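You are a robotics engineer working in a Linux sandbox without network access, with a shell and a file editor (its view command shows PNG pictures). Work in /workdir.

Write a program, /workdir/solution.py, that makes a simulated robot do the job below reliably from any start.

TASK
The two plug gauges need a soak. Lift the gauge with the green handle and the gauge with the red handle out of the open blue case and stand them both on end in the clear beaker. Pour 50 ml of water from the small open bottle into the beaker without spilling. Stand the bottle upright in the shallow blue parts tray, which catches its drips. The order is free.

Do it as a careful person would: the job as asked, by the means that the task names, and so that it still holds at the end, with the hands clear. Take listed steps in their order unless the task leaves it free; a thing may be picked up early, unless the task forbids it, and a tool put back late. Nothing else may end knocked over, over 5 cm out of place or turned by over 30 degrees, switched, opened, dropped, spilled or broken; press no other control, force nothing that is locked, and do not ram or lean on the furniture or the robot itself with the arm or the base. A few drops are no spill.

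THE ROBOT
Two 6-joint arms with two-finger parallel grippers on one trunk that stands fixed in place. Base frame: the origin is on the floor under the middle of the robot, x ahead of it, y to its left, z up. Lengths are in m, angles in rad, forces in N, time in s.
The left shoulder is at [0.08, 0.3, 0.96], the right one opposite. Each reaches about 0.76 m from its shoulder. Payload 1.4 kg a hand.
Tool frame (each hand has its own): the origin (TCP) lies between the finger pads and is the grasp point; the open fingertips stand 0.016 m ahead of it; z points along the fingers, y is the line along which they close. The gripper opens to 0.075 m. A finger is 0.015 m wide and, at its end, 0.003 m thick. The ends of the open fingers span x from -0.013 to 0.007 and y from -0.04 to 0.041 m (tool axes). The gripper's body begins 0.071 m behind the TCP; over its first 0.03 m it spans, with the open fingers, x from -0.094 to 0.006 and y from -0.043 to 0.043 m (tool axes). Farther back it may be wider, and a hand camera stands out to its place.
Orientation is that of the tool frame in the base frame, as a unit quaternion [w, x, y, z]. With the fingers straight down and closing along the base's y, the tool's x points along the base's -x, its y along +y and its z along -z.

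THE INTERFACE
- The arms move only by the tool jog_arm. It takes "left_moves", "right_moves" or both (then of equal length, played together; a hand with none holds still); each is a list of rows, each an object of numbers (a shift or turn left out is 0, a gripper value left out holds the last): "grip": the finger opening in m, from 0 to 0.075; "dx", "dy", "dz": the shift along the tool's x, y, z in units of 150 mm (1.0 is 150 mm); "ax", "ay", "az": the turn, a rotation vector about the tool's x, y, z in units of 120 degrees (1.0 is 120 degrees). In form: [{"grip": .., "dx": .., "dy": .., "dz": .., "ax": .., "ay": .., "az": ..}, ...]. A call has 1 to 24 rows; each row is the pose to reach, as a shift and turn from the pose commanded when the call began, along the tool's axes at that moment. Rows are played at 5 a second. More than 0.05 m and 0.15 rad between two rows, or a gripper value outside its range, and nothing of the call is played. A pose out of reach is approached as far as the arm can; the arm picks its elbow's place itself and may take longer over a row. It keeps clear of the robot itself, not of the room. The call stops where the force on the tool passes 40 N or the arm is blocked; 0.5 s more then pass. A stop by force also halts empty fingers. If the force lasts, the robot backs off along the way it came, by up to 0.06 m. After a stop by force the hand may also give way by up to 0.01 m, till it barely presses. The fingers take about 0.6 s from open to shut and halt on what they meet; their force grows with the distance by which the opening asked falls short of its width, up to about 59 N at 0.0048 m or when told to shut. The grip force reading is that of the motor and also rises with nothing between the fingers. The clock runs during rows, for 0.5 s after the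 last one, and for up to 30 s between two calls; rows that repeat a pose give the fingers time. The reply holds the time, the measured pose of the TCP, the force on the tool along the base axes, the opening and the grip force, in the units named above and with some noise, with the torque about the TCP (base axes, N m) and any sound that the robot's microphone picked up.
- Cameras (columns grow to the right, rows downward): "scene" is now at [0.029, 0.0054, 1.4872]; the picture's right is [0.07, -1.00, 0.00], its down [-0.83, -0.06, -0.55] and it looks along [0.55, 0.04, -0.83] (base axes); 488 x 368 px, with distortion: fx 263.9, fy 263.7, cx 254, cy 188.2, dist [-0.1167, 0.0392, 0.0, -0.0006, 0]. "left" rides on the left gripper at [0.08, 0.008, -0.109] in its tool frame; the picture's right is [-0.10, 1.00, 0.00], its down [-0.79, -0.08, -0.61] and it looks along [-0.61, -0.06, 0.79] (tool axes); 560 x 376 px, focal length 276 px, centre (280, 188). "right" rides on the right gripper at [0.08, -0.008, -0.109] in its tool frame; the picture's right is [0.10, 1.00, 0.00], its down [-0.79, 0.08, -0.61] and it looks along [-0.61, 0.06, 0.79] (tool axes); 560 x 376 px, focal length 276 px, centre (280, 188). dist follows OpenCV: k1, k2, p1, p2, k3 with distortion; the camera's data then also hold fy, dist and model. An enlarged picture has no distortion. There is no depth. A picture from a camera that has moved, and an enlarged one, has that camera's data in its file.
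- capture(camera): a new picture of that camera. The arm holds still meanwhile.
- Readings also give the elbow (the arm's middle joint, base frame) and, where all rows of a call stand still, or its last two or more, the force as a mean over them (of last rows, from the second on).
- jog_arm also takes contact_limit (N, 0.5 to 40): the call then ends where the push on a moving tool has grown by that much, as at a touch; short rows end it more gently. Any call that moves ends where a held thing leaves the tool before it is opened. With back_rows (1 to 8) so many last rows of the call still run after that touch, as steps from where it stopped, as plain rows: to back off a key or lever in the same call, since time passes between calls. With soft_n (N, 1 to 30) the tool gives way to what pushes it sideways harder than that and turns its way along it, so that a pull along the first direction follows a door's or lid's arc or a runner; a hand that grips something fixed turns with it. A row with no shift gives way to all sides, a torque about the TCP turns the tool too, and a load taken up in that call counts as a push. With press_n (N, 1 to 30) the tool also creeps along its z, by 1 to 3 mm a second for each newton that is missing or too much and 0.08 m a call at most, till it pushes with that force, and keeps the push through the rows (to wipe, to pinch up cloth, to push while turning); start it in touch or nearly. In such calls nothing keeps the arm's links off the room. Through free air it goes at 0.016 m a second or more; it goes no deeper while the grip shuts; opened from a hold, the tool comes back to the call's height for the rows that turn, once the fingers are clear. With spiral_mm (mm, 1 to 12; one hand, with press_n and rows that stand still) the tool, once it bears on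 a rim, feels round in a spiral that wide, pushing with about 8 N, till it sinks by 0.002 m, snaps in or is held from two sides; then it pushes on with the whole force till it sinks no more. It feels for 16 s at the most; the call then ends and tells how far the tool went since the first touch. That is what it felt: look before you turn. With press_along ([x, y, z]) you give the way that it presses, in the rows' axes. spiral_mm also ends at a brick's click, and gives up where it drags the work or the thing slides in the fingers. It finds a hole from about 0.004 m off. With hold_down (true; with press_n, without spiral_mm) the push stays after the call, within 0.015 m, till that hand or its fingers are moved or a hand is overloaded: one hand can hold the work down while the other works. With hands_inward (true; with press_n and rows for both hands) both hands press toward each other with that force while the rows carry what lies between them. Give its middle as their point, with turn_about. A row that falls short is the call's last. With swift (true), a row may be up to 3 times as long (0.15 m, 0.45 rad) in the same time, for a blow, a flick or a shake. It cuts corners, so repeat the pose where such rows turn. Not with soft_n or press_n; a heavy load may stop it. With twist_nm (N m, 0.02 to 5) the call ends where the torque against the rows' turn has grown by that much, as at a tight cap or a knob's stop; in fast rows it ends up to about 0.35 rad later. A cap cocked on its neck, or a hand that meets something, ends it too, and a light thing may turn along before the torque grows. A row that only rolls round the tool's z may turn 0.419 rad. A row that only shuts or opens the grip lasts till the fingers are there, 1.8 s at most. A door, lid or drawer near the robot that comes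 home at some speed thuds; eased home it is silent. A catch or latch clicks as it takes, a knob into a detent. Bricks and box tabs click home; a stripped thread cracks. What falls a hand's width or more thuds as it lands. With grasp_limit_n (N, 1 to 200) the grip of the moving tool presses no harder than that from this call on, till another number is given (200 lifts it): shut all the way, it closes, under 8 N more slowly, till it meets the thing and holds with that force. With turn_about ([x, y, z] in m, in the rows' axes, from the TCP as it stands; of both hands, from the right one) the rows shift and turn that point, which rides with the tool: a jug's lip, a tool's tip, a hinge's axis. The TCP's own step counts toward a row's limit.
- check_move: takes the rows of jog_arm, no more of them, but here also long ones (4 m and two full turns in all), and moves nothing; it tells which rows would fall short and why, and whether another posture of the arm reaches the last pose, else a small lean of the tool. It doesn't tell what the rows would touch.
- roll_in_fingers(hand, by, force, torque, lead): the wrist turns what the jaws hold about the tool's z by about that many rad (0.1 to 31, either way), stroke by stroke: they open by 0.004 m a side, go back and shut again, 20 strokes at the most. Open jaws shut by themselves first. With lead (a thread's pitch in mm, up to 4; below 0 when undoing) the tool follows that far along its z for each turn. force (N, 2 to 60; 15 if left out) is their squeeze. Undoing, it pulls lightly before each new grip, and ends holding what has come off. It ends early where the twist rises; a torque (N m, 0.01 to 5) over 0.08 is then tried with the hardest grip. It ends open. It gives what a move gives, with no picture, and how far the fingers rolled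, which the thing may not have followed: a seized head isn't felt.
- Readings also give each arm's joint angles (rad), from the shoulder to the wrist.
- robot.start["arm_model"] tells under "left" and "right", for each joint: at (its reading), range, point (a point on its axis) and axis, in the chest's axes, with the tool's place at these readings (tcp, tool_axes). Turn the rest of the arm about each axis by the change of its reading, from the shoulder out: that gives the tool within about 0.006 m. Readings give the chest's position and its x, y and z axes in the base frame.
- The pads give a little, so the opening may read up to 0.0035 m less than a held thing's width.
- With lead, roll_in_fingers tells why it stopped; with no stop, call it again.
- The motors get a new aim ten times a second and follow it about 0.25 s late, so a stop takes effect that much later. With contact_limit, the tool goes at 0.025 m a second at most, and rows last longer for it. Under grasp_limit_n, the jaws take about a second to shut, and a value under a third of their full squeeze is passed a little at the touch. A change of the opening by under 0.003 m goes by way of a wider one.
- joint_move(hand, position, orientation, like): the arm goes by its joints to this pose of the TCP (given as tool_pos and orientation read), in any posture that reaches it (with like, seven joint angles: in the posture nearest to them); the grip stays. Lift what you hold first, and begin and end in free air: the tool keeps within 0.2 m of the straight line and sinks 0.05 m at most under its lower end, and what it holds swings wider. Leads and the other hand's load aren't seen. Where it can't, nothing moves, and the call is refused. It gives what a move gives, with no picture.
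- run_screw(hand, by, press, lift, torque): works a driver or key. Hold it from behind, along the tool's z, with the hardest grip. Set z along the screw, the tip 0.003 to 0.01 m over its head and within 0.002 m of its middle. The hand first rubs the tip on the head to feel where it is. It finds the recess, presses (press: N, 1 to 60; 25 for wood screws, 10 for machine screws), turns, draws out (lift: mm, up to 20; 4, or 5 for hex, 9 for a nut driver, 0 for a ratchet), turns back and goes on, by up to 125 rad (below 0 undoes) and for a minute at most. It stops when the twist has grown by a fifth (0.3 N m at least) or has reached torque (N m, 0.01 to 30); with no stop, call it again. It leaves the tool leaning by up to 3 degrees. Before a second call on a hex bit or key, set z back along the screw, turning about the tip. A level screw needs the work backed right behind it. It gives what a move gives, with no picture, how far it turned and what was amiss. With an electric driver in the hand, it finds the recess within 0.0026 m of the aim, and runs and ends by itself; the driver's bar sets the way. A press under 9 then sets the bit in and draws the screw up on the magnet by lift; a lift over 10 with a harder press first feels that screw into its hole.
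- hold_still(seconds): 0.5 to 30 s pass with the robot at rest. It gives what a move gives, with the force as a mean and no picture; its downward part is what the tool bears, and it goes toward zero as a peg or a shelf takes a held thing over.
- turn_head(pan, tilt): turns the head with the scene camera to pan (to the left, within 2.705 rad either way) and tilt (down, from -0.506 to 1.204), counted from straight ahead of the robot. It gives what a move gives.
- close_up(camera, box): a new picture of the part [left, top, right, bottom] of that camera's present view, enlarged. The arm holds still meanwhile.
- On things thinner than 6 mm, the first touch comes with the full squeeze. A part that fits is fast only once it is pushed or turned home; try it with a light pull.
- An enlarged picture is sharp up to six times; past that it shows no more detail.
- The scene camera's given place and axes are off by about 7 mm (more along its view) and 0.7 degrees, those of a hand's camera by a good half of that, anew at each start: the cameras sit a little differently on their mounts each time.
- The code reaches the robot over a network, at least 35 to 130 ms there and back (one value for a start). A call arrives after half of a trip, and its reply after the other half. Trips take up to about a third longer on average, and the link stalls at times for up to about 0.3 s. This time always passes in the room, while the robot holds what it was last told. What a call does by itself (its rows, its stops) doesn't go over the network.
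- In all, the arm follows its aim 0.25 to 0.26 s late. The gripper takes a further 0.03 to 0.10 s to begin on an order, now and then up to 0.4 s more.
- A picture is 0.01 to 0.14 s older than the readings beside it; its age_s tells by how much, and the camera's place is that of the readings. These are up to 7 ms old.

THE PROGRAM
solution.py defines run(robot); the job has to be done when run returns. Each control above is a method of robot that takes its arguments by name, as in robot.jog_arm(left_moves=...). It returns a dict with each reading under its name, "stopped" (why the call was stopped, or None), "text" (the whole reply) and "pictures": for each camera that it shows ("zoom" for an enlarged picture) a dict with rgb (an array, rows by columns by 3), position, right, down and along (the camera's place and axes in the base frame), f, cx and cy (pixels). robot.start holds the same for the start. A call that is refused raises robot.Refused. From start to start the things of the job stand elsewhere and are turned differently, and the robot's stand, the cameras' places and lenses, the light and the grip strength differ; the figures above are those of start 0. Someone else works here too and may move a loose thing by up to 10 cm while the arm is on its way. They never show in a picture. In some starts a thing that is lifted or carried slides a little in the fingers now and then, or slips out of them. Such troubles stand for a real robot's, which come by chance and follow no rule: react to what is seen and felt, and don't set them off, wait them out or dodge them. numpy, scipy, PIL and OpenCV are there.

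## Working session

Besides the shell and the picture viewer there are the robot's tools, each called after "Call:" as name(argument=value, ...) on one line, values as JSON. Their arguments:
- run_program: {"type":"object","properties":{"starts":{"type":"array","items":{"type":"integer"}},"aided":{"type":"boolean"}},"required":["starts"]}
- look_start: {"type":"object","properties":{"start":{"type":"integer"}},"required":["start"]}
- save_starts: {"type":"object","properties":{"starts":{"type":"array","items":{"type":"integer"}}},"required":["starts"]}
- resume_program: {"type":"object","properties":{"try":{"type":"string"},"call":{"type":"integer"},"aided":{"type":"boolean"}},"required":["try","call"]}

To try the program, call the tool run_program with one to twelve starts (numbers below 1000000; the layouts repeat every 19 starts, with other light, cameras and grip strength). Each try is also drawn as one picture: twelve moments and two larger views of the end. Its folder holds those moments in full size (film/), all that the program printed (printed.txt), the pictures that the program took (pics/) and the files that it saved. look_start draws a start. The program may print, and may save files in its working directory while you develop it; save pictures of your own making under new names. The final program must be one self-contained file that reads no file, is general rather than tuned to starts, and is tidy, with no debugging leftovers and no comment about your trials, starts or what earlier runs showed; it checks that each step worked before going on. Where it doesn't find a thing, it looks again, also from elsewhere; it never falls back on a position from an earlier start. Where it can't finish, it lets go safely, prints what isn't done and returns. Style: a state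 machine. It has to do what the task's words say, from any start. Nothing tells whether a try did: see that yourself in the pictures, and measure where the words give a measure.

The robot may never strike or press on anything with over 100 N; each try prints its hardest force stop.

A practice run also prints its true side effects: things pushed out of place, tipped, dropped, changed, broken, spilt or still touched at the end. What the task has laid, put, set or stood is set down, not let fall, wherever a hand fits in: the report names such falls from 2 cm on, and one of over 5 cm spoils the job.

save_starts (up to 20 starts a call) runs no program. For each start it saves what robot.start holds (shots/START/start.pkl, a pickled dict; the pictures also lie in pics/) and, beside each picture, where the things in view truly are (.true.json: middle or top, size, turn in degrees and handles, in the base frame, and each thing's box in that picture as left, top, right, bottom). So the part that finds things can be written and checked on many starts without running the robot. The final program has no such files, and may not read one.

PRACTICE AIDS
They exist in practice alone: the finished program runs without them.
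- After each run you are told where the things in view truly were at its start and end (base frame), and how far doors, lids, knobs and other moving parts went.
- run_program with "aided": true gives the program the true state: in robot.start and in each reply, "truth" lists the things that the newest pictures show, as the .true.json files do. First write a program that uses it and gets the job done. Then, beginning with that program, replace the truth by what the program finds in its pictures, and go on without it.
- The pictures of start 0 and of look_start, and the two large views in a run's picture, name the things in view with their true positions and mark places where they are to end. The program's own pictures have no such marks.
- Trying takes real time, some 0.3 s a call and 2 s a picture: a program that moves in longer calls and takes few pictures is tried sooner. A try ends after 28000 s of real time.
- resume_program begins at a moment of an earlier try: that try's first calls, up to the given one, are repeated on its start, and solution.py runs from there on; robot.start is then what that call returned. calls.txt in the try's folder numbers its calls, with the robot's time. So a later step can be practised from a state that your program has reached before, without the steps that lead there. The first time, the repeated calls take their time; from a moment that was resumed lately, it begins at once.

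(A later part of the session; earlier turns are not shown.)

Call:
run_program(starts=[118,120,122,124,125,128,129,130,131,132,133,134])

```text
start 118: the program ran to its end; ended at 447 s after 408 calls; force stops 0; side effects: none; picture: runs/046_start118/film.png
truly, at the start (base frame, m): green plug gauge middle [0.591, -0.2, 0.89], turned 180.0 degrees; sample beaker middle [0.61, 0.029, 0.927], turned -43.0 degrees; red plug gauge middle [0.541, -0.2, 0.89], turned 180.0 degrees; small water bottle middle [0.615, 0.133, 0.95], turned -118.0 degrees; parts tray top [0.461, 0.14, 0.884], turned 84.0 degrees; blue parts tray middle [0.461, 0.14, 0.889], turned 84.0 degrees; gauge case catch middle [0.499, -0.178, 0.905], slid to 0.022 (shut 0.0, open 0.022); blue gauge case middle [0.569, -0.2, 0.894], turned -180.0 degrees; belt emergency stop middle [0.505, 0.54, 0.961], slid to 0.0 (shut 0.0, open 0.008); gauge case lid middle [0.656, -0.201, 0.971], turned to 105.0 degrees (shut 0.0, open 105.0); belt speed dial middle [0.595, 0.54, 0.946], turned to 0.0 degrees (shut -90.0, open 90.0); right lane switch middle [0.595, 0.635, 0.943], turned to 0.0 degrees (shut -45.0, open 45.0)
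truly, at the end (base frame, m): green plug gauge middle [0.607, 0.033, 0.924], turned 163.0 degrees; sample beaker middle [0.609, 0.033, 0.927], turned -40.0 degrees; red plug gauge middle [0.627, 0.045, 0.924], turned 102.0 degrees; small water bottle middle [0.472, 0.14, 0.954], turned -157.0 degrees; parts tray top [0.466, 0.138, 0.884], turned 84.0 degrees; belt emergency stop middle [0.505, 0.54, 0.961], slid to 0.0 (shut 0.0, open 0.008); water bottle cap middle [0.5, 0.4, 0.887], turned -180.0 degrees; belt speed dial middle [0.595, 0.54, 0.946], turned to 0.0 degrees (shut -90.0, open 90.0); right lane switch middle [0.595, 0.635, 0.943], turned to 0.0 degrees (shut -45.0, open 45.0); gauge case catch middle [0.502, -0.177, 0.905], slid to 0.022 (shut 0.0, open 0.022)
truly, parts that move: gauge case catch slides from 0 (shut) to 22 (open) mm: 22 at the start, 22 to 22 on the way, 22 at the end; belt emergency stop slides from 0 (shut) to 8 (open) mm: 0 at the start, 0 to 0 on the way, 0 at the end; gauge case lid turns from 0 (shut) to 105 (open) degrees: 105 at the start, 105 to 105 on the way, 105 at the end; belt speed dial turns from -90 (shut) to 90 (open) degrees: 0 at the start, 0 to 0 on the way, 0 at the end; right lane switch turns from -45 (shut) to 45 (open) degrees: 0 at the start, 0 to 0 on the way, 0 at the end; left lane switch turns from -45 (shut) to 45 (open) degrees: 0 at the start, 0 to 0 on the way, 0 at the end
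Setback in 'stand the green gauge': the gauge did not go down into the beaker
53 ml are in the beaker. The job is done.

start 120: the program ran to its end; ended at 396 s after 343 calls; force stops 0; side effects: none; picture: runs/046_start120/film.png
truly, at the start (base frame, m): green plug gauge middle [0.541, -0.15, 0.89], turned 180.0 degrees; sample beaker middle [0.464, -0.003, 0.927], turned 51.0 degrees; red plug gauge middle [0.491, -0.15, 0.89], turned 180.0 degrees; small water bottle middle [0.566, 0.224, 0.95], turned -175.0 degrees; parts tray top [0.423, 0.177, 0.884], turned 171.0 degrees; blue parts tray middle [0.423, 0.177, 0.889], turned 171.0 degrees; water bottle cap middle [0.45, 0.45, 0.887], turned -180.0 degrees; gauge case catch middle [0.449, -0.128, 0.905], slid to 0.022 (shut 0.0, open 0.022); blue gauge case middle [0.519, -0.15, 0.894], turned -180.0 degrees; gauge case lid middle [0.606, -0.151, 0.971], turned to 105.0 degrees (shut 0.0, open 105.0); belt speed dial middle [0.545, 0.59, 0.946], turned to 0.0 degrees (shut -90.0, open 90.0)
truly, at the end (base frame, m): green plug gauge middle [0.463, -0.001, 0.924], turned 124.0 degrees; sample beaker middle [0.464, -0.003, 0.927], turned 51.0 degrees; red plug gauge middle [0.472, 0.015, 0.924], turned 123.0 degrees; small water bottle middle [0.428, 0.193, 0.954], turned 130.0 degrees; parts tray top [0.425, 0.175, 0.884], turned 171.0 degrees; belt emergency stop middle [0.455, 0.59, 0.961], slid to 0.0 (shut 0.0, open 0.008); water bottle cap middle [0.45, 0.45, 0.887], turned -180.0 degrees; belt speed dial middle [0.545, 0.59, 0.946], turned to 0.0 degrees (shut -90.0, open 90.0); right lane switch middle [0.545, 0.685, 0.943], turned to 0.0 degrees (shut -45.0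, open 45.0); blue parts tray middle [0.425, 0.175, 0.889], turned 171.0 degrees
truly, parts that move: gauge case catch slides from 0 (shut) to 22 (open) mm: 22 at the start, 22 to 22 on the way, 22 at the end; gauge case lid turns from 0 (shut) to 105 (open) degrees: 105 at the start, 105 to 105 on the way, 105 at the end; belt speed dial turns from -90 (shut) to 90 (open) degrees: 0 at the start, 0 to 0 on the way, 0 at the end; belt emergency stop slides from 0 (shut) to 8 (open) mm: 0 at the start, 0 to 0 on the way, 0 at the end; right lane switch turns from -45 (shut) to 45 (open) degrees: 0 at the start, 0 to 0 on the way, 0 at the end; left lane switch turns from -45 (shut) to 45 (open) degrees: 0 at the start, 0 to 0 on the way, 0 at the end
49 ml are in the beaker. The job is done.

start 122: the program ran to its end; ended at 403 s after 365 calls; force stops 0; side effects: none; picture: runs/046_start122/film.png
truly, at the start (base frame, m): green plug gauge middle [0.541, -0.1, 0.89], turned 180.0 degrees; sample beaker middle [0.43, 0.063, 0.927], turned 146.0 degrees; red plug gauge middle [0.491, -0.1, 0.89], turned 180.0 degrees; small water bottle middle [0.537, 0.193, 0.95], turned 160.0 degrees; parts tray top [0.43, 0.24, 0.884], turned -90.0 degrees; blue parts tray middle [0.43, 0.24, 0.889], turned -90.0 degrees; water bottle cap middle [0.45, 0.5, 0.887], turned -180.0 degrees; gauge case catch middle [0.449, -0.078, 0.905], slid to 0.022 (shut 0.0, open 0.022); blue gauge case middle [0.519, -0.1, 0.894], turned -180.0 degrees; gauge case lid middle [0.606, -0.101, 0.971], turned to 105.0 degrees (shut 0.0, open 105.0); belt emergency stop middle [0.455, 0.64, 0.961], slid to 0.0 (shut 0.0, open 0.008); belt speed dial middle [0.545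, 0.64, 0.946], turned to 0.0 degrees (shut -90.0, open 90.0)
truly, at the end (base frame, m): green plug gauge middle [0.428, 0.067, 0.924], turned 106.0 degrees; sample beaker middle [0.43, 0.063, 0.927], turned 146.0 degrees; red plug gauge middle [0.443, 0.075, 0.924], turned 108.0 degrees; small water bottle middle [0.432, 0.225, 0.954], turned 113.0 degrees; parts tray top [0.432, 0.239, 0.884], turned -90.0 degrees; water bottle cap middle [0.45, 0.5, 0.887], turned -180.0 degrees; belt emergency stop middle [0.455, 0.64, 0.961], slid to 0.0 (shut 0.0, open 0.008); blue parts tray middle [0.432, 0.239, 0.889], turned -90.0 degrees; belt speed dial middle [0.545, 0.64, 0.946], turned to 0.0 degrees (shut -90.0, open 90.0); right lane switch middle [0.545, 0.735, 0.943], turned to 0.0 degrees (shut -45.0, open 45.0)
truly, parts that move: gauge case catch slides from 0 (shut) to 22 (open) mm: 22 at the start, 22 to 22 on the way, 22 at the end; gauge case lid turns from 0 (shut) to 105 (open) degrees: 105 at the start, 105 to 105 on the way, 105 at the end; belt emergency stop slides from 0 (shut) to 8 (open) mm: 0 at the start, 0 to 0 on the way, 0 at the end; belt speed dial turns from -90 (shut) to 90 (open) degrees: 0 at the start, 0 to 0 on the way, 0 at the end; right lane switch turns from -45 (shut) to 45 (open) degrees: 0 at the start, 0 to 0 on the way, 0 at the end
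49 ml are in the beaker. The job is done.

start 124: the program ran to its end; ended at 495 s after 443 calls; force stops 0; side effects: none; picture: runs/046_start124/film.png
truly, at the start (base frame, m): green plug gauge middle [0.591, -0.1, 0.89], turned 180.0 degrees; sample beaker middle [0.574, 0.095, 0.927], turned -62.0 degrees; red plug gauge middle [0.541, -0.1, 0.89], turned 180.0 degrees; small water bottle middle [0.575, 0.377, 0.95], turned 160.0 degrees; parts tray top [0.465, 0.241, 0.884], turned 176.0 degrees; blue parts tray middle [0.465, 0.241, 0.889], turned 176.0 degrees; water bottle cap middle [0.5, 0.5, 0.887], turned -180.0 degrees; gauge case catch middle [0.499, -0.078, 0.905], slid to 0.022 (shut 0.0, open 0.022); blue gauge case middle [0.569, -0.1, 0.894], turned -180.0 degrees; belt emergency stop middle [0.505, 0.64, 0.961], slid to 0.0 (shut 0.0, open 0.008); gauge case lid middle [0.656, -0.101, 0.971], turned to 105.0 degrees (shut 0.0, open 105.0); belt speed dial middle [0.595, 0.64, 0.946], turned to 0.0 degrees (shut -90.0, open 90.0)
truly, at the end (base frame, m): green plug gauge middle [0.571, 0.088, 0.924], turned 170.0 degrees; sample beaker middle [0.573, 0.095, 0.927], turned -64.0 degrees; red plug gauge middle [0.584, 0.104, 0.924], turned 111.0 degrees; small water bottle middle [0.472, 0.227, 0.954], turned 93.0 degrees; parts tray top [0.467, 0.24, 0.884], turned 176.0 degrees; water bottle cap middle [0.5, 0.5, 0.887], turned -180.0 degrees; belt emergency stop middle [0.505, 0.64, 0.961], slid to 0.0 (shut 0.0, open 0.008); blue parts tray middle [0.467, 0.24, 0.889], turned 176.0 degrees; belt speed dial middle [0.595, 0.64, 0.946], turned to 0.0 degrees (shut -90.0, open 90.0)
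truly, parts that move: gauge case catch slides from 0 (shut) to 22 (open) mm: 22 at the start, 22 to 22 on the way, 22 at the end; belt emergency stop slides from 0 (shut) to 8 (open) mm: 0 at the start, 0 to 0 on the way, 0 at the end; gauge case lid turns from 0 (shut) to 105 (open) degrees: 105 at the start, 105 to 105 on the way, 105 at the end; belt speed dial turns from -90 (shut) to 90 (open) degrees: 0 at the start, 0 to 0 on the way, 0 at the end; right lane switch turns from -45 (shut) to 45 (open) degrees: 0 at the start, 0 to 0 on the way, 0 at the end
Setback in 'stand the green gauge': the gauge is not where it was
Setback in 'stand the green gauge': the fingers missed the gauge's handle
Setback in 'stand the green gauge': the hand's camera does not see the beaker where it was
47 ml are in the beaker. The job is done.

start 125: the program ran to its end; ended at 417 s after 360 calls; force stops 0; side effects: none; picture: runs/046_start125/film.png
truly, at the start (base frame, m): green plug gauge middle [0.541, -0.15, 0.89], turned 180.0 degrees; sample beaker middle [0.531, -0.01, 0.927], turned -76.0 degrees; red plug gauge middle [0.491, -0.15, 0.89], turned 180.0 degrees; small water bottle middle [0.599, 0.299, 0.95], turned -119.0 degrees; parts tray top [0.428, 0.204, 0.884], turned -114.0 degrees; blue parts tray middle [0.428, 0.204, 0.889], turned -114.0 degrees; gauge case catch middle [0.449, -0.128, 0.905], slid to 0.022 (shut 0.0, open 0.022); blue gauge case middle [0.519, -0.15, 0.894], turned -180.0 degrees; gauge case lid middle [0.606, -0.151, 0.971], turned to 105.0 degrees (shut 0.0, open 105.0); belt speed dial middle [0.545, 0.59, 0.946], turned to 0.0 degrees (shut -90.0, open 90.0)
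truly, at the end (base frame, m): green plug gauge middle [0.529, -0.015, 0.924], turned 127.0 degrees; sample beaker middle [0.531, -0.01, 0.927], turned -76.0 degrees; red plug gauge middle [0.544, -0.005, 0.924], turned 89.0 degrees; small water bottle middle [0.422, 0.223, 0.954], turned -173.0 degrees; parts tray top [0.431, 0.202, 0.884], turned -114.0 degrees; belt emergency stop middle [0.455, 0.59, 0.961], slid to 0.0 (shut 0.0, open 0.008); water bottle cap middle [0.45, 0.45, 0.887], turned -180.0 degrees; belt speed dial middle [0.545, 0.59, 0.946], turned to 0.0 degrees (shut -90.0, open 90.0); blue parts tray middle [0.431, 0.202, 0.889], turned -114.0 degrees; right lane switch middle [0.545, 0.685, 0.943], turned to 0.0 degrees (shut -45.0, open 45.0); gauge case catch middle [0.45, -0.127, 0.905], slid to 0.022 (shut 0.0, open 0.022)
truly, parts that move: gauge case catch slides from 0 (shut) to 22 (open) mm: 22 at the start, 22 to 22 on the way, 22 at the end; gauge case lid turns from 0 (shut) to 105 (open) degrees: 105 at the start, 105 to 105 on the way, 105 at the end; belt speed dial turns from -90 (shut) to 90 (open) degrees: 0 at the start, 0 to 0 on the way, 0 at the end; belt emergency stop slides from 0 (shut) to 8 (open) mm: 0 at the start, 0 to 0 on the way, 0 at the end; right lane switch turns from -45 (shut) to 45 (open) degrees: 0 at the start, 0 to 0 on the way, 0 at the end; left lane switch turns from -45 (shut) to 45 (open) degrees: 0 at the start, 0 to 0 on the way, 0 at the end
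50 ml are in the beaker. The job is done.

start 128: the program ran to its end; ended at 404 s after 352 calls; force stops 0; side effects: none; picture: runs/046_start128/film.png
truly, at the start (base frame, m): green plug gauge middle [0.491, -0.2, 0.89], turned 180.0 degrees; sample beaker middle [0.515, 0.001, 0.927], turned 42.0 degrees; red plug gauge middle [0.441, -0.2, 0.89], turned 180.0 degrees; small water bottle middle [0.488, 0.279, 0.95], turned -155.0 degrees; parts tray top [0.373, 0.2, 0.884], turned -91.0 degrees; blue parts tray middle [0.373, 0.2, 0.889], turned -91.0 degrees; water bottle cap middle [0.4, 0.4, 0.887], turned -180.0 degrees; belt emergency stop middle [0.405, 0.54, 0.961], slid to 0.0 (shut 0.0, open 0.008); belt speed dial middle [0.495, 0.54, 0.946], turned to 0.0 degrees (shut -90.0, open 90.0); gauge case catch middle [0.399, -0.178, 0.905], slid to 0.022 (shut 0.0, open 0.022); blue gauge case middle [0.469, -0.2, 0.894], turned -180.0 degrees; right lane switch middle [0.495, 0.635, 0.943], turned to 0.0 degrees (shut -45.0, open 45.0); gauge case lid middle [0.556, -0.201, 0.971], turned to 105.0 degrees (shut 0.0, open 105.0)
truly, at the end (base frame, m): green plug gauge middle [0.511, 0.001, 0.924], turned 128.0 degrees; sample beaker middle [0.515, 0.001, 0.927], turned 42.0 degrees; red plug gauge middle [0.522, 0.017, 0.924], turned 128.0 degrees; small water bottle middle [0.388, 0.211, 0.954], turned -177.0 degrees; parts tray top [0.374, 0.199, 0.884], turned -91.0 degrees; belt emergency stop middle [0.405, 0.54, 0.961], slid to 0.0 (shut 0.0, open 0.008); water bottle cap middle [0.4, 0.4, 0.887], turned -180.0 degrees; belt speed dial middle [0.495, 0.54, 0.946], turned to 0.0 degrees (shut -90.0, open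 90.0); right lane switch middle [0.495, 0.635, 0.943], turned to 0.0 degrees (shut -45.0, open 45.0); blue parts tray middle [0.374, 0.199, 0.889], turned -91.0 degrees; gauge case catch middle [0.399, -0.177, 0.905], slid to 0.022 (shut 0.0, open 0.022); left lane switch middle [0.495, 0.715, 0.943], turned to 0.0 degrees (shut -45.0, open 45.0); blue gauge case middle [0.469, -0.199, 0.894], turned 180.0 degrees; gauge case lid middle [0.555, -0.201, 0.971], turned to 104.8 degrees (shut 0.0, open 105.0)
truly, parts that move: belt emergency stop slides from 0 (shut) to 8 (open) mm: 0 at the start, 0 to 0 on the way, 0 at the end; belt speed dial turns from -90 (shut) to 90 (open) degrees: 0 at the start, 0 to 0 on the way, 0 at the end; gauge case catch slides from 0 (shut) to 22 (open) mm: 22 at the start, 22 to 22 on the way, 22 at the end; right lane switch turns from -45 (shut) to 45 (open) degrees: 0 at the start, 0 to 0 on the way, 0 at the end; gauge case lid turns from 0 (shut) to 105 (open) degrees: 105 at the start, 104.8 to 105 on the way, 104.8 at the end; left lane switch turns from -45 (shut) to 45 (open) degrees: 0 at the start, 0 to 0 on the way, 0 at the end
50 ml are in the beaker. The job is done.

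start 129: the program ran to its end; ended at 447 s after 417 calls; force stops 0; side effects: none; picture: runs/046_start129/film.png
truly, at the start (base frame, m): green plug gauge middle [0.491, -0.2, 0.89], turned 180.0 degrees; sample beaker middle [0.531, 0.013, 0.927], turned 104.0 degrees; red plug gauge middle [0.441, -0.2, 0.89], turned 180.0 degrees; small water bottle middle [0.493, 0.139, 0.95], turned 125.0 degrees; parts tray top [0.39, 0.275, 0.884], turned 3.0 degrees; blue parts tray middle [0.39, 0.275, 0.889], turned 3.0 degrees; water bottle cap middle [0.4, 0.4, 0.887], turned -180.0 degrees; belt emergency stop middle [0.405, 0.54, 0.961], slid to 0.0 (shut 0.0, open 0.008); belt speed dial middle [0.495, 0.54, 0.946], turned to 0.0 degrees (shut -90.0, open 90.0); gauge case catch middle [0.399, -0.178, 0.905], slid to 0.022 (shut 0.0, open 0.022); blue gauge case middle [0.469, -0.2, 0.894], turned -180.0 degrees; right lane switch middle [0.495, 0.635, 0.943], turned to 0.0 degrees (shut -45.0, open 45.0); gauge case lid middle [0.556, -0.201, 0.971], turned to 105.0 degrees (shut 0.0, open 105.0)
truly, at the end (base frame, m): green plug gauge middle [0.535, 0.014, 0.924], turned -53.0 degrees; sample beaker middle [0.531, 0.013, 0.927], turned 104.0 degrees; red plug gauge middle [0.538, 0.032, 0.924], turned 129.0 degrees; small water bottle middle [0.4, 0.276, 0.954], turned 51.0 degrees; parts tray top [0.394, 0.273, 0.884], turned 3.0 degrees; belt emergency stop middle [0.405, 0.54, 0.961], slid to 0.0 (shut 0.0, open 0.008); water bottle cap middle [0.4, 0.4, 0.887], turned -180.0 degrees; belt speed dial middle [0.495, 0.54, 0.946], turned to 0.0 degrees (shut -90.0, open 90.0); blue parts tray middle [0.394, 0.273, 0.889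], turned 3.0 degrees; right lane switch middle [0.495, 0.635, 0.943], turned to 0.0 degrees (shut -45.0, open 45.0); left lane switch middle [0.495, 0.715, 0.943], turned to 0.0 degrees (shut -45.0, open 45.0); gauge case catch middle [0.405, -0.177, 0.905], slid to 0.022 (shut 0.0, open 0.022); blue gauge case middle [0.475, -0.199, 0.894], turned -180.0 degrees
truly, parts that move: belt emergency stop slides from 0 (shut) to 8 (open) mm: 0 at the start, 0 to 0 on the way, 0 at the end; belt speed dial turns from -90 (shut) to 90 (open) degrees: 0 at the start, 0 to 0 on the way, 0 at the end; gauge case catch slides from 0 (shut) to 22 (open) mm: 22 at the start, 22 to 22 on the way, 22 at the end; right lane switch turns from -45 (shut) to 45 (open) degrees: 0 at the start, 0 to 0 on the way, 0 at the end; gauge case lid turns from 0 (shut) to 105 (open) degrees: 105 at the start, 105 to 105 on the way, 105 at the end; left lane switch turns from -45 (shut) to 45 (open) degrees: 0 at the start, 0 to 0 on the way, 0 at the end
Setback in 'stand the green gauge': the right arm stopped short: stopped in row 3 (right hand): the held thing left the tool; the commanded pose is now the measured one
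48 ml are in the beaker. The job is done.

start 130: the program ran to its end; ended at 436 s after 371 calls; force stops 0; side effects: none; picture: runs/046_start130/film.png
truly, at the start (base frame, m): green plug gauge middle [0.541, -0.2, 0.89], turned 180.0 degrees; sample beaker middle [0.554, -0.009, 0.927], turned -134.0 degrees; red plug gauge middle [0.491, -0.2, 0.89], turned 180.0 degrees; small water bottle middle [0.569, 0.278, 0.95], turned -98.0 degrees; parts tray top [0.529, 0.147, 0.884], turned -11.0 degrees; gauge case catch middle [0.449, -0.178, 0.905], slid to 0.022 (shut 0.0, open 0.022); blue gauge case middle [0.519, -0.2, 0.894], turned -180.0 degrees; blue parts tray middle [0.529, 0.147, 0.889], turned -11.0 degrees; gauge case lid middle [0.606, -0.201, 0.971], turned to 105.0 degrees (shut 0.0, open 105.0); belt speed dial middle [0.545, 0.54, 0.946], turned to 0.0 degrees (shut -90.0, open 90.0); right lane switch middle [0.545, 0.635, 0.943], turned to 0.0 degrees (shut -45.0, open 45.0)
truly, at the end (base frame, m): green plug gauge middle [0.548, -0.007, 0.924], turned -175.0 degrees; sample beaker middle [0.554, -0.009, 0.927], turned -134.0 degrees; red plug gauge middle [0.565, 0.007, 0.924], turned 95.0 degrees; small water bottle middle [0.541, 0.139, 0.954], turned -133.0 degrees; parts tray top [0.532, 0.146, 0.884], turned -11.0 degrees; belt emergency stop middle [0.455, 0.54, 0.961], slid to 0.0 (shut 0.0, open 0.008); water bottle cap middle [0.45, 0.4, 0.887], turned -180.0 degrees; belt speed dial middle [0.545, 0.54, 0.946], turned to 0.0 degrees (shut -90.0, open 90.0); right lane switch middle [0.545, 0.635, 0.943], turned to 0.0 degrees (shut -45.0, open 45.0); gauge case catch middle [0.453, -0.177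, 0.905], slid to 0.022 (shut 0.0, open 0.022); left lane switch middle [0.545, 0.715, 0.943], turned to 0.0 degrees (shut -45.0, open 45.0)
truly, parts that move: gauge case catch slides from 0 (shut) to 22 (open) mm: 22 at the start, 22 to 22 on the way, 22 at the end; gauge case lid turns from 0 (shut) to 105 (open) degrees: 105 at the start, 105 to 105 on the way, 105 at the end; belt speed dial turns from -90 (shut) to 90 (open) degrees: 0 at the start, 0 to 0 on the way, 0 at the end; right lane switch turns from -45 (shut) to 45 (open) degrees: 0 at the start, 0 to 0 on the way, 0 at the end; belt emergency stop slides from 0 (shut) to 8 (open) mm: 0 at the start, 0 to 0 on the way, 0 at the end; left lane switch turns from -45 (shut) to 45 (open) degrees: 0 at the start, 0 to 0 on the way, 0 at the end
49 ml are in the beaker. The job is done.

start 131: the program ran to its end; ended at 387 s after 349 calls; force stops 0; side effects: none; picture: runs/046_start131/film.png
truly, at the start (base frame, m): green plug gauge middle [0.541, -0.15, 0.89], turned 180.0 degrees; sample beaker middle [0.552, 0.027, 0.927], turned 94.0 degrees; red plug gauge middle [0.491, -0.15, 0.89], turned 180.0 degrees; small water bottle middle [0.468, 0.308, 0.95], turned 7.0 degrees; parts tray top [0.429, 0.16, 0.884], turned 163.0 degrees; blue parts tray middle [0.429, 0.16, 0.889], turned 163.0 degrees; water bottle cap middle [0.45, 0.45, 0.887], turned -180.0 degrees; gauge case catch middle [0.449, -0.128, 0.905], slid to 0.022 (shut 0.0, open 0.022); blue gauge case middle [0.519, -0.15, 0.894], turned -180.0 degrees; belt emergency stop middle [0.455, 0.59, 0.961], slid to 0.0 (shut 0.0, open 0.008); gauge case lid middle [0.606, -0.151, 0.971], turned to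 105.0 degrees (shut 0.0, open 105.0); belt speed dial middle [0.545, 0.59, 0.946], turned to 0.0 degrees (shut -90.0, open 90.0)
truly, at the end (base frame, m): green plug gauge middle [0.55, 0.028, 0.924], turned 132.0 degrees; sample beaker middle [0.552, 0.027, 0.927], turned 94.0 degrees; red plug gauge middle [0.553, 0.047, 0.924], turned 133.0 degrees; small water bottle middle [0.433, 0.155, 0.954], turned -26.0 degrees; parts tray top [0.429, 0.16, 0.884], turned 163.0 degrees; water bottle cap middle [0.45, 0.45, 0.887], turned -180.0 degrees; belt emergency stop middle [0.455, 0.59, 0.961], slid to 0.0 (shut 0.0, open 0.008); belt speed dial middle [0.545, 0.59, 0.946], turned to 0.0 degrees (shut -90.0, open 90.0); blue parts tray middle [0.429, 0.16, 0.889], turned 163.0 degrees; right lane switch middle [0.545, 0.685, 0.943], turned to 0.0 degrees (shut -45.0, open 45.0); gauge case catch middle [0.449, -0.128, 0.905], slid to 0.022 (shut 0.0, open 0.022)
truly, parts that move: gauge case catch slides from 0 (shut) to 22 (open) mm: 22 at the start, 22 to 22 on the way, 22 at the end; belt emergency stop slides from 0 (shut) to 8 (open) mm: 0 at the start, 0 to 0 on the way, 0 at the end; gauge case lid turns from 0 (shut) to 105 (open) degrees: 105 at the start, 105 to 105 on the way, 105 at the end; belt speed dial turns from -90 (shut) to 90 (open) degrees: 0 at the start, 0 to 0 on the way, 0 at the end; right lane switch turns from -45 (shut) to 45 (open) degrees: 0 at the start, 0 to 0 on the way, 0 at the end; left lane switch turns from -45 (shut) to 45 (open) degrees: 0 at the start, 0 to 0 on the way, 0 at the end
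49 ml are in the beaker. The job is done.

start 132: the program ran to its end; ended at 440 s after 395 calls; force stops 0; side effects: none; picture: runs/046_start132/film.png
truly, at the start (base frame, m): green plug gauge middle [0.541, -0.15, 0.89], turned 180.0 degrees; sample beaker middle [0.552, 0.065, 0.927], turned -107.0 degrees; red plug gauge middle [0.491, -0.15, 0.89], turned 180.0 degrees; small water bottle middle [0.575, 0.16, 0.95], turned -31.0 degrees; parts tray top [0.431, 0.211, 0.884], turned -108.0 degrees; blue parts tray middle [0.431, 0.211, 0.889], turned -108.0 degrees; water bottle cap middle [0.45, 0.45, 0.887], turned -180.0 degrees; gauge case catch middle [0.449, -0.128, 0.905], slid to 0.022 (shut 0.0, open 0.022); blue gauge case middle [0.519, -0.15, 0.894], turned -180.0 degrees; gauge case lid middle [0.606, -0.151, 0.971], turned to 105.0 degrees (shut 0.0, open 105.0); belt speed dial middle [0.545, 0.59, 0.946], turned to 0.0 degrees (shut -90.0, open 90.0)
truly, at the end (base frame, m): green plug gauge middle [0.554, 0.059, 0.924], turned 164.0 degrees; sample beaker middle [0.552, 0.065, 0.927], turned -107.0 degrees; red plug gauge middle [0.562, 0.075, 0.924], turned 104.0 degrees; small water bottle middle [0.436, 0.209, 0.954], turned -78.0 degrees; parts tray top [0.432, 0.211, 0.884], turned -108.0 degrees; water bottle cap middle [0.45, 0.45, 0.887], turned -180.0 degrees; belt emergency stop middle [0.455, 0.59, 0.961], slid to 0.0 (shut 0.0, open 0.008); belt speed dial middle [0.545, 0.59, 0.946], turned to 0.0 degrees (shut -90.0, open 90.0); blue parts tray middle [0.432, 0.211, 0.889], turned -108.0 degrees; right lane switch middle [0.545, 0.685, 0.943], turned to 0.0 degrees (shut -45.0, open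 45.0)
truly, parts that move: gauge case catch slides from 0 (shut) to 22 (open) mm: 22 at the start, 22 to 22 on the way, 22 at the end; gauge case lid turns from 0 (shut) to 105 (open) degrees: 105 at the start, 105 to 105 on the way, 105 at the end; belt speed dial turns from -90 (shut) to 90 (open) degrees: 0 at the start, 0 to 0 on the way, 0 at the end; right lane switch turns from -45 (shut) to 45 (open) degrees: 0 at the start, 0 to 0 on the way, 0 at the end; belt emergency stop slides from 0 (shut) to 8 (open) mm: 0 at the start, 0 to 0 on the way, 0 at the end; left lane switch turns from -45 (shut) to 45 (open) degrees: 0 at the start, 0 to 0 on the way, 0 at the end
47 ml are in the beaker. The job is done.

start 133: the program ran to its end; ended at 444 s after 391 calls; force stops 0; side effects: none; picture: runs/046_start133/film.png
truly, at the start (base frame, m): green plug gauge middle [0.541, -0.15, 0.89], turned 180.0 degrees; sample beaker middle [0.528, -0.005, 0.927], turned 151.0 degrees; red plug gauge middle [0.491, -0.15, 0.89], turned 180.0 degrees; small water bottle middle [0.583, 0.173, 0.95], turned 91.0 degrees; parts tray top [0.429, 0.25, 0.884], turned 97.0 degrees; blue parts tray middle [0.429, 0.25, 0.889], turned 97.0 degrees; water bottle cap middle [0.45, 0.45, 0.887], turned -180.0 degrees; gauge case catch middle [0.449, -0.128, 0.905], slid to 0.022 (shut 0.0, open 0.022); blue gauge case middle [0.519, -0.15, 0.894], turned -180.0 degrees; gauge case lid middle [0.606, -0.151, 0.971], turned to 105.0 degrees (shut 0.0, open 105.0); belt speed dial middle [0.545, 0.59, 0.946], turned to 0.0 degrees (shut -90.0, open 90.0)
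truly, at the end (base frame, m): green plug gauge middle [0.519, -0.002, 0.924], turned 129.0 degrees; sample beaker middle [0.527, -0.004, 0.927], turned 151.0 degrees; red plug gauge middle [0.54, 0.009, 0.924], turned 100.0 degrees; small water bottle middle [0.436, 0.236, 0.954], turned 16.0 degrees; parts tray top [0.432, 0.248, 0.884], turned 97.0 degrees; water bottle cap middle [0.45, 0.45, 0.887], turned -180.0 degrees; belt emergency stop middle [0.455, 0.59, 0.961], slid to 0.0 (shut 0.0, open 0.008); blue parts tray middle [0.432, 0.248, 0.889], turned 97.0 degrees; belt speed dial middle [0.545, 0.59, 0.946], turned to 0.0 degrees (shut -90.0, open 90.0); right lane switch middle [0.545, 0.685, 0.943], turned to 0.0 degrees (shut -45.0, open 45.0); gauge case catch middle [0.45, -0.129, 0.905], slid to 0.022 (shut 0.0, open 0.022)
truly, parts that move: gauge case catch slides from 0 (shut) to 22 (open) mm: 22 at the start, 22 to 22 on the way, 22 at the end; gauge case lid turns from 0 (shut) to 105 (open) degrees: 105 at the start, 104.9 to 105 on the way, 105 at the end; belt speed dial turns from -90 (shut) to 90 (open) degrees: 0 at the start, 0 to 0 on the way, 0 at the end; belt emergency stop slides from 0 (shut) to 8 (open) mm: 0 at the start, 0 to 0 on the way, 0 at the end; right lane switch turns from -45 (shut) to 45 (open) degrees: 0 at the start, 0 to 0 on the way, 0 at the end; left lane switch turns from -45 (shut) to 45 (open) degrees: 0 at the start, 0 to 0 on the way, 0 at the end
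49 ml are in the beaker. The job is done.

start 134: the program ran to its end; ended at 495 s after 473 calls; force stops 0; side effects: none; picture: runs/046_start134/film.png
truly, at the start (base frame, m): green plug gauge middle [0.541, -0.15, 0.89], turned 180.0 degrees; sample beaker middle [0.46, 0.067, 0.927], turned -81.0 degrees; red plug gauge middle [0.491, -0.15, 0.89], turned 180.0 degrees; small water bottle middle [0.579, 0.091, 0.95], turned -14.0 degrees; parts tray top [0.43, 0.208, 0.884], turned 173.0 degrees; blue parts tray middle [0.43, 0.208, 0.889], turned 173.0 degrees; water bottle cap middle [0.45, 0.45, 0.887], turned -180.0 degrees; gauge case catch middle [0.449, -0.128, 0.905], slid to 0.022 (shut 0.0, open 0.022); blue gauge case middle [0.519, -0.15, 0.894], turned -180.0 degrees; gauge case lid middle [0.606, -0.151, 0.971], turned to 105.0 degrees (shut 0.0, open 105.0); belt speed dial middle [0.545, 0.59, 0.946], turned to 0.0 degrees (shut -90.0, open 90.0)
truly, at the end (base frame, m): green plug gauge middle [0.465, 0.065, 0.924], turned 164.0 degrees; sample beaker middle [0.46, 0.067, 0.927], turned -81.0 degrees; red plug gauge middle [0.47, 0.082, 0.924], turned 118.0 degrees; small water bottle middle [0.438, 0.214, 0.954], turned -12.0 degrees; parts tray top [0.43, 0.208, 0.884], turned 173.0 degrees; belt emergency stop middle [0.455, 0.59, 0.961], slid to 0.0 (shut 0.0, open 0.008); water bottle cap middle [0.45, 0.45, 0.887], turned -180.0 degrees; belt speed dial middle [0.545, 0.59, 0.946], turned to 0.0 degrees (shut -90.0, open 90.0); blue parts tray middle [0.43, 0.208, 0.889], turned 173.0 degrees; right lane switch middle [0.545, 0.685, 0.943], turned to 0.0 degrees (shut -45.0, open 45.0)
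truly, parts that move: gauge case catch slides from 0 (shut) to 22 (open) mm: 22 at the start, 22 to 22 on the way, 22 at the end; gauge case lid turns from 0 (shut) to 105 (open) degrees: 105 at the start, 105 to 105 on the way, 105 at the end; belt speed dial turns from -90 (shut) to 90 (open) degrees: 0 at the start, 0 to 0 on the way, 0 at the end; belt emergency stop slides from 0 (shut) to 8 (open) mm: 0 at the start, 0 to 0 on the way, 0 at the end; right lane switch turns from -45 (shut) to 45 (open) degrees: 0 at the start, 0 to 0 on the way, 0 at the end; left lane switch turns from -45 (shut) to 45 (open) degrees: 0 at the start, 0 to 0 on the way, 0 at the end
Setback in 'stand the red gauge': the right arm stopped short: stopped in row 17 (right hand): the held thing left the tool; the commanded pose is now the measured one
Setback in 'stand the red gauge': the gauge's handle slipped out of the fingers
Setback in 'look round': the left arm stopped short: stopped in row 1 (right hand): the held thing left the tool; the commanded pose is now the measured one
48 ml are in the beaker. The job is done.
```

```bash
cd /workdir; cat /tmp/b1.py; python /tmp/b1.py $(ls runs | grep ^046); ls runs/046_start118 runs/046_start118/film; cmp solution.py /tmp/solution_046.py && echo same
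```

```text
exec(open('/workdir/tools/lib.py').read())
ims=[]
for run in sys.argv[1:]:
    f=sorted(glob.glob(f'/workdir/runs/{run}/pics/*.png'))[-1]
    a=cv2.imread(f); cv2.putText(a,run+' '+os.path.basename(f),(4,14),0,.5,(0,255,255),1); ims.append(a)
mont('/workdir/view/a.png',ims,4,1)
runs/046_start118:
calls.txt
film
film.png
pics
printed.txt
solution.py

runs/046_start118/film:
00_0s.png
01_38s.png
02_65s.png
03_112s.png
04_145s.png
05_192s.png
06_253s.png
07_312s.png
08_363s.png
09_402s.png
10_418s.png
11_447s.png
same
```

View /workdir/view/a.png

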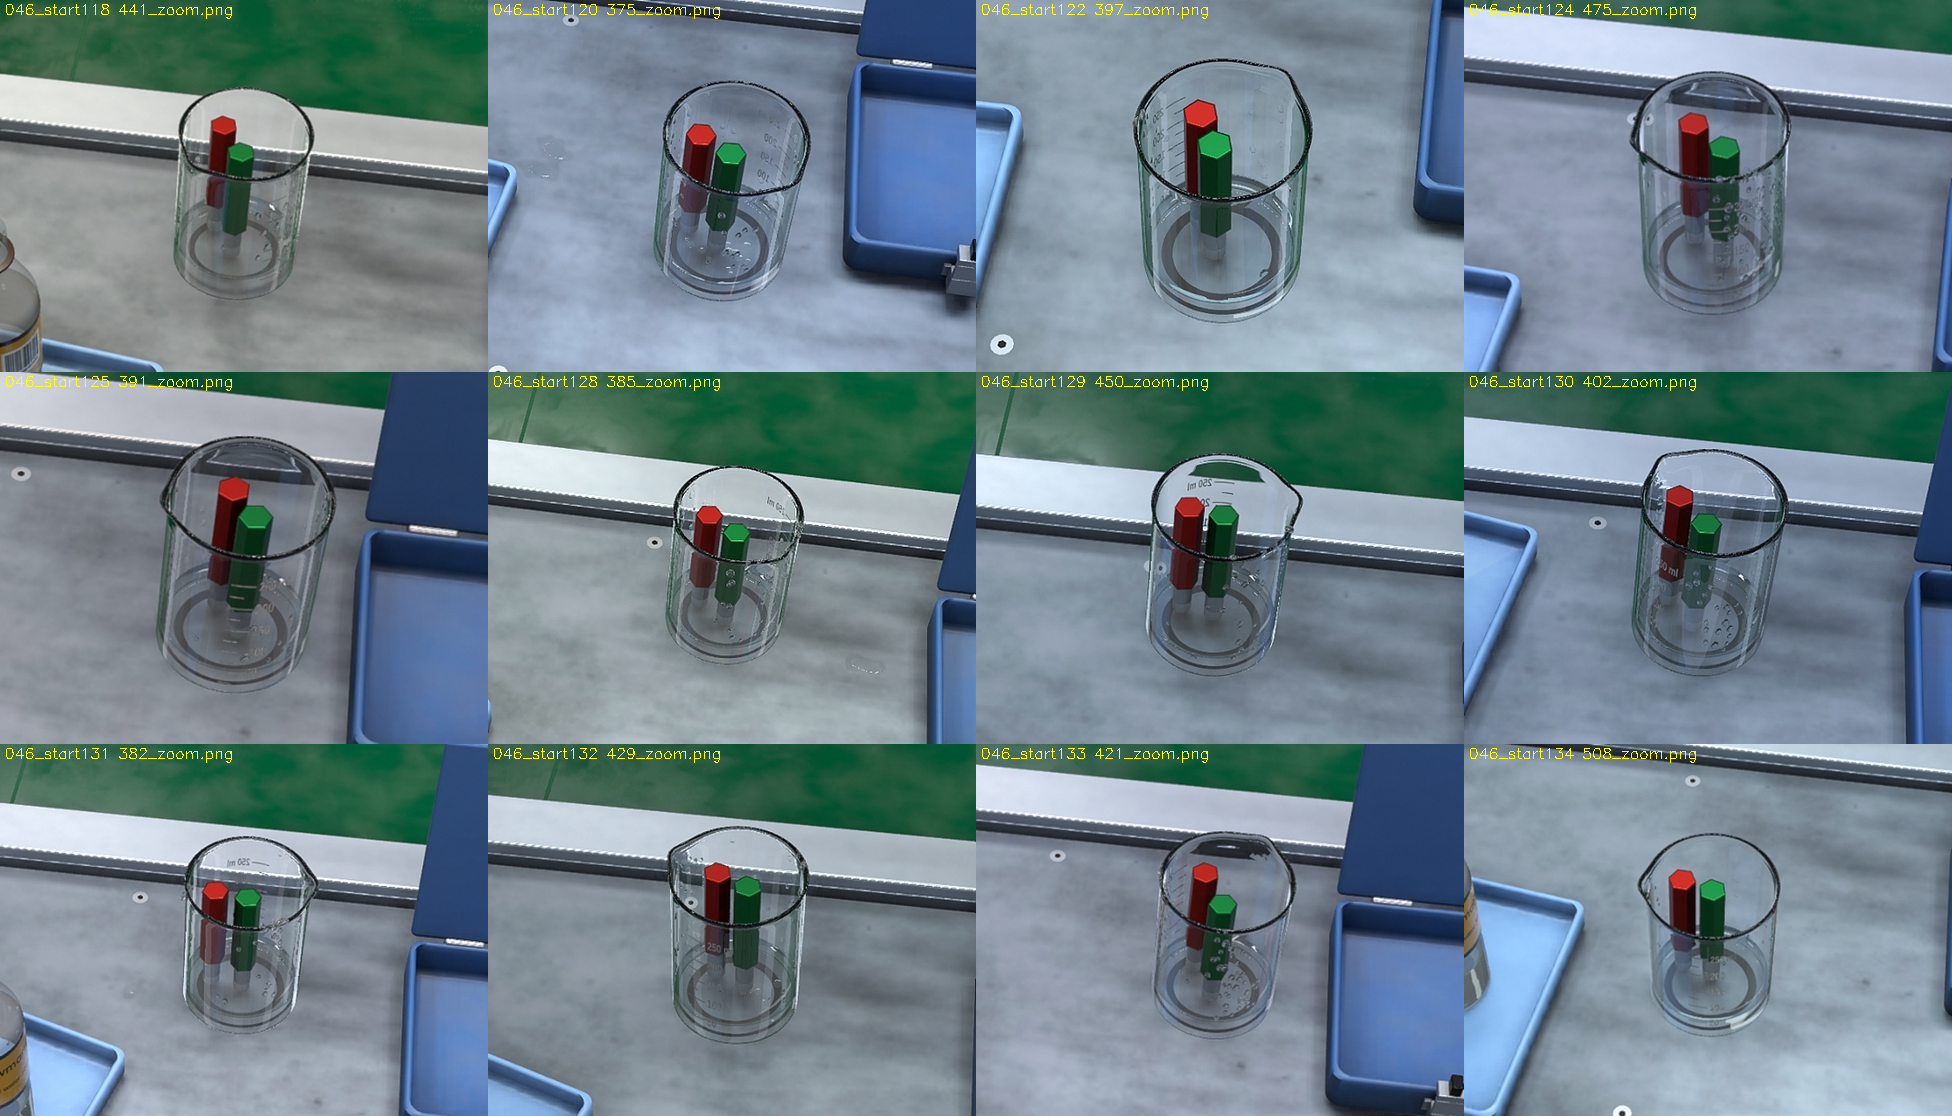

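View /workdir/runs/046_start118/film.png

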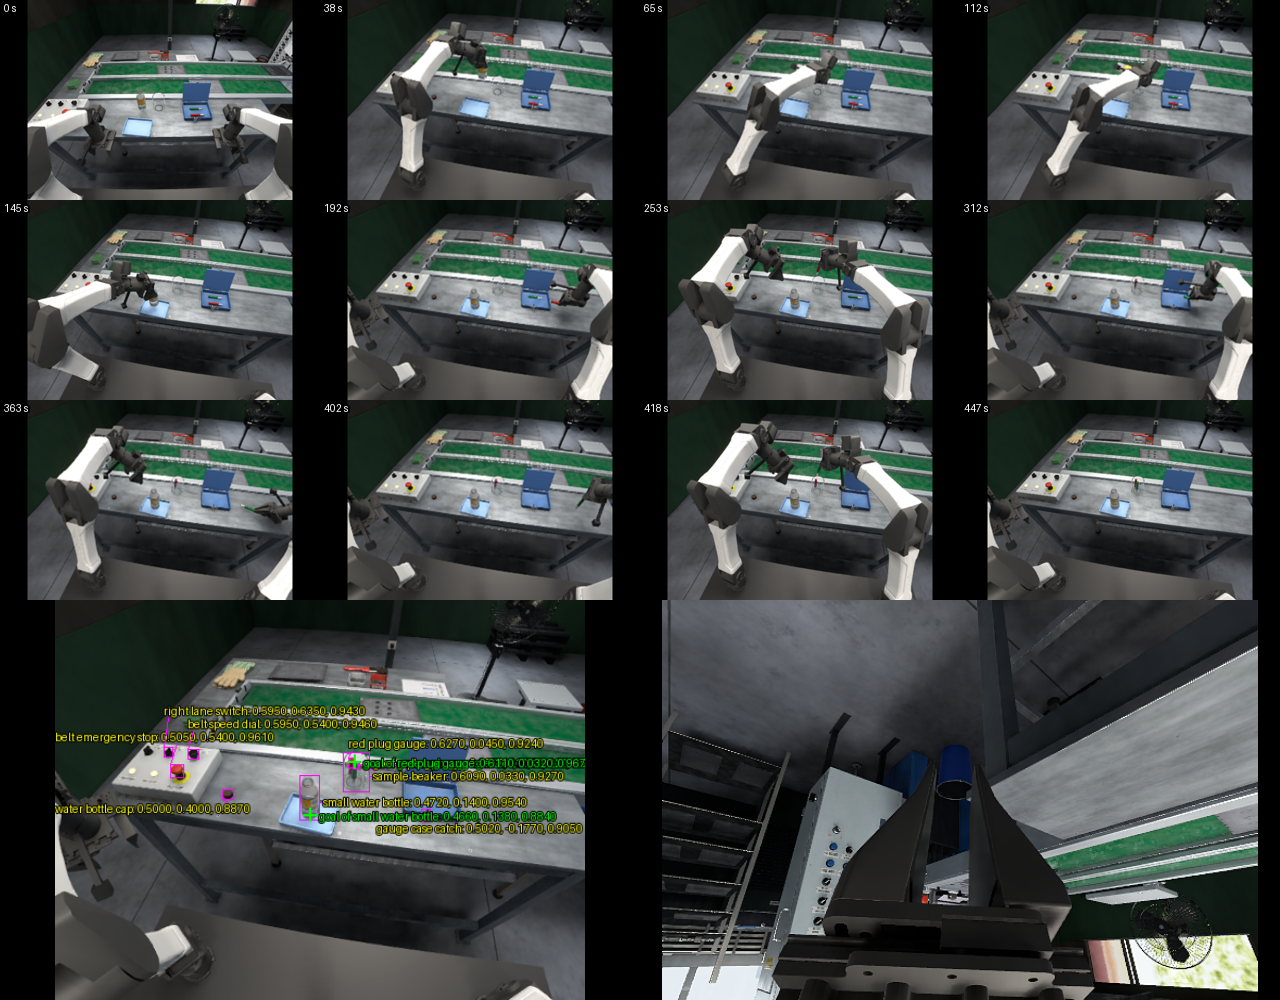

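```bash
cd /workdir; cat src/x_side.py; cat tools/build.sh; cat tools/lib.py | head -60; for s in 118 124 132; do tail -2 runs/046_start$s/calls.txt | cut -c1-200; done; grep -n "def close_up" -A22 src/p2_view.py src/p1_core.py | head -50
```

```text
_fin=Job.finish
def finish(self):
    r=_fin(self)
    b=self.layout.beaker; want=heading_of(b.R[:,0])-90; opts=[]
    for arm in (self.left,self.right):
        for h in range(-90,91,10):
            R=pointing(h,38); pose=Pose(b.p+0.045*UP-0.215*level(h)-R@HAND_CAMERA,R)
            if least_room(self.layout.obstacles(),gripper_points(.075),pose,shifted(pose,.05*UP))>0.012 and arm.ease(pose,shifted(pose,.12*UP))>0.1:
                opts.append((angle_between(level(h),level(want)),arm.side,arm,pose))
    if not opts: note('no side'); return r
    off,_,arm,pose=min(opts,key=lambda o:o[:2]); note('side',arm.side,off); STATE[0]='side'
    arm.error=NO_ERROR; arm.travel(shifted(pose,.12*UP),self.layout.obstacles(),grip=.075); arm.move(pose); arm.settle()
    arm.camera.look(); arm.camera.close_up(placed(np.r_[circle(.04,-.01),circle(.04,.08)],b)); arm.rise(1.08); self.park(arm)
    return r
Job.finish=finish
#!/bin/bash
# build.sh [dev [extra.py]]
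cd /workdir
cat src/p[0-9]_*.py > solution.py
[ "$1" = dev ] && cat src/dev.py $2 >> solution.py
python -m py_compile solution.py && wc -l solution.py
import sys,glob,pickle,json,os,time
def _load(*parts):
    src=''.join(open(f'/workdir/src/{p}.py').read() for p in parts)
    exec(compile(src,'parts','exec'),globals())
_load(*[os.path.basename(f)[:-3] for f in sorted(glob.glob('/workdir/src/p[0-9]_*.py'))])
np.set_printoptions(precision=4,suppress=True,linewidth=200)
def start_shot(k):
    s=pickle.load(open(f'/workdir/shots/{k}/start.pkl','rb'))
    t=json.load(open(glob.glob(f'/workdir/shots/{k}/pics/*scene*.true.json')[0]))
    return s,{x['name']:x for x in t['things']}
def shots(run):
    S=pickle.load(open(glob.glob(f'/workdir/runs/{run}/shots.pkl')[0],'rb')); T={}
    for s in S:
        T.update(s['truth']); s['all']=dict(T)
        if isinstance(s['pic']['rgb'],bytes): s['pic']['rgb']=cv2.imdecode(np.frombuffer(s['pic']['rgb'],np.uint8),1)[...,::-1]
    return S
def foot(T,n): return np.array([*T[n]['centre'][:2],0.88])
def tool_of(s):
    r=s['read']; c=s['cam']; w,x,y,z=r[c+'_orientation']
    return Pose(np.array(r[c+'_tool_pos']),Rotation.from_quat([x,y,z,w]).as_matrix())
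def draw(view,pts,col=(0,255,255),img=None,sc=1):
    if img is None: img=cv2.resize(np.clip(view.rgb[...,::-1],0,255).astype(np.uint8),None,fx=sc,fy=sc,interpolation=cv2.INTER_CUBIC).copy()
    for u,v in view.project(np.reshape(pts,(-1,3))):
        if abs(u)<5000 and abs(v)<5000: cv2.circle(img,(int(((u+.5)*sc-.5)*16),int(((v+.5)*sc-.5)*16)),12,col,-1,cv2.LINE_AA,4)
    return img
def mont(out,ims,cols,sc=1):
    ims=[cv2.resize(a,None,fx=sc,fy=sc,interpolation=cv2.INTER_AREA) for a in ims]
    H=max(a.shape[0] for a in ims);W=max(a.shape[1] for a in ims)
    M=np.zeros((-(-len(ims)//cols)*H,cols*W,3),np.uint8)
    for i,a in enumerate(ims): M[i//cols*H:i//cols*H+a.shape[0],i%cols*W:i%cols*W+a.shape[1]]=a if a.ndim==3 else a[...,None]
    cv2.imwrite(out,M)
def edges_of(view,image,outline,pose,reach,least):
    points,normals=np.hsplit(outline(view,pose),[3]); W=placed(points,pose); px=view.project(W)
    st=np.arange(-reach-3,reach+3.1,.25); s=px[:,None]+normals[:,None]*st[:,None]
    val=ndimage.map_coordinates(image,[s[...,1],s[...,0]],order=1,mode='nearest')
    f=-14*ndimage.gaussian_filter1d(val,4,axis=1,order=1,mode='nearest'); f[:,abs(st)>reach]=0
    b=np.argmax(f*(1-.4*abs(st)/reach),1); ok=(f.max(1)>least)&view.shows(W,2)
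    return W[ok],normals[ok],(px+normals*st[b][:,None])[ok]
def beaker_axis(T):
    b=T['sample beaker']; return foot(T,'sample beaker')-0.002*level(b['yaw']+180)
def pnp(view,T,init=None,use='KBTCG'):
    import copy
    r,g,b=cv2.split(np.log(cv2.GaussianBlur(view.rgb,(0,0),.6)+8)); tint=np.clip(np.minimum((g-r)/.12-.35,(b-g)/.05+2.5),0,1)
    C=foot(T,'red plug gauge')+[.028,0,0] if 'blue gauge case' not in T else foot(T,'blue gauge case')
    M=[]
    if 'K' in use: M+=[(-view.shade(),band_outline(FOOT_RING),standing(beaker_axis(T)),.1)]
    if 'B' in use: M+=[(view.paint('label'),label_outline,standing(foot(T,'small water bottle')),.3)]
    if 'T' in use and 'blue parts tray' in T: M+=[(tint,silhouette(TRAY),standing(foot(T,'blue parts tray'),T['blue parts tray']['yaw']),.3)]
    if 'C' in use: M+=[(view.paint('case'),silhouette(corners(CASE_SIZE,CASE_BOX)),standing(C),.3)]
    if 'G' in use: M+=[(view.paint(c),silhouette(HANDLE),Pose(np.array(T[c+' plug gauge']['centre'])+[0,.012,0],turn_about(UP,-90)),.3) for c in('red','green')]
    M=[m for m in M if relative(m[2].p,view.pose)[2]>0.08]
    v=copy.copy(view); p0=view.pose; x=np.zeros(6) if init is None else np.r_[0,0,0,init]
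    def setp(x): v.pose=Pose(p0.p+x[:3],turn(x[3:])@p0.R)
    for reach in (14,8,5,3,2):
        setp(x); E=[edges_of(v,im,o,p,reach,l) for im,o,p,l in M]; W,N,P=(np.concatenate(e) for e in zip(*E))
        def res(x): setp(x); return np.r_[((v.project(W)-P)*N).sum(1)/max(reach/4,.7),x[:3]/.02]
        x=least_squares(res,x,loss='cauchy',x_scale=.01).x
    r=res(x); return v,x,(abs(r)<2).sum(),np.concatenate([placed(o(v,p)[:,:3],p) for im,o,p,l in M])
class FakeRobot:
    Refused=RuntimeError
407 446.5 s close_up
408 446.6 s close_up
442 494.7 s close_up
443 495.1 s close_up
394 439.7 s close_up
395 439.9 s close_up
src/p2_view.py:114:    def close_up(self, points):
src/p2_view.py-115-        """An enlarged picture of some points; the camera must not have moved since its last look."""
src/p2_view.py-116-        return self.view(self.link.call("close_up", camera=self.name, box=self.wide.box_round(points))["pictures"]["zoom"])
src/p2_view.py-117-
src/p2_view.py-118-
src/p2_view.py-119-def likeness(before, now, region, hidden, play):
src/p2_view.py-120-    """How alike the edges in a region of two views are, shifted by up to `play` pixels; 1 if too few of them show."""
src/p2_view.py-121-    old, new = (np.dstack(np.gradient(view.shade())) for view in (before, now))
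src/p2_view.py-122-    seen = region & ~hidden
src/p2_view.py-123-    if (old[seen] ** 2).sum() < 0.25 * (old[region] ** 2).sum() or not seen.any():
src/p2_view.py-124-        return 1.0
src/p2_view.py-125-    return max(unit(old[seen].ravel()) @ unit(np.roll(new, shift, (0, 1))[seen].ravel())
src/p2_view.py-126-               for shift in itertools.product(range(-play, play + 1), repeat=2))
src/p2_view.py-127-
src/p2_view.py-128-
src/p2_view.py-129-Fit = namedtuple("Fit", "pose share")
src/p2_view.py-130-
src/p2_view.py-131-
src/p2_view.py-132-def blobs(mask, close=1):
src/p2_view.py-133-    """The pixels of each patch of a mask, largest first."""
src/p2_view.py-134-    labels, count = ndimage.label(cv2.morphologyEx(mask.astype(np.uint8), cv2.MORPH_CLOSE, np.ones((close, close))))
src/p2_view.py-135-    patches = ndimage.value_indices(labels, ignore_value=0).values()
src/p2_view.py-136-    return sorted((np.column_stack(p[::-1]).astype(np.float32) for p in patches if len(p[0]) > 12), key=len, reverse=True)
```

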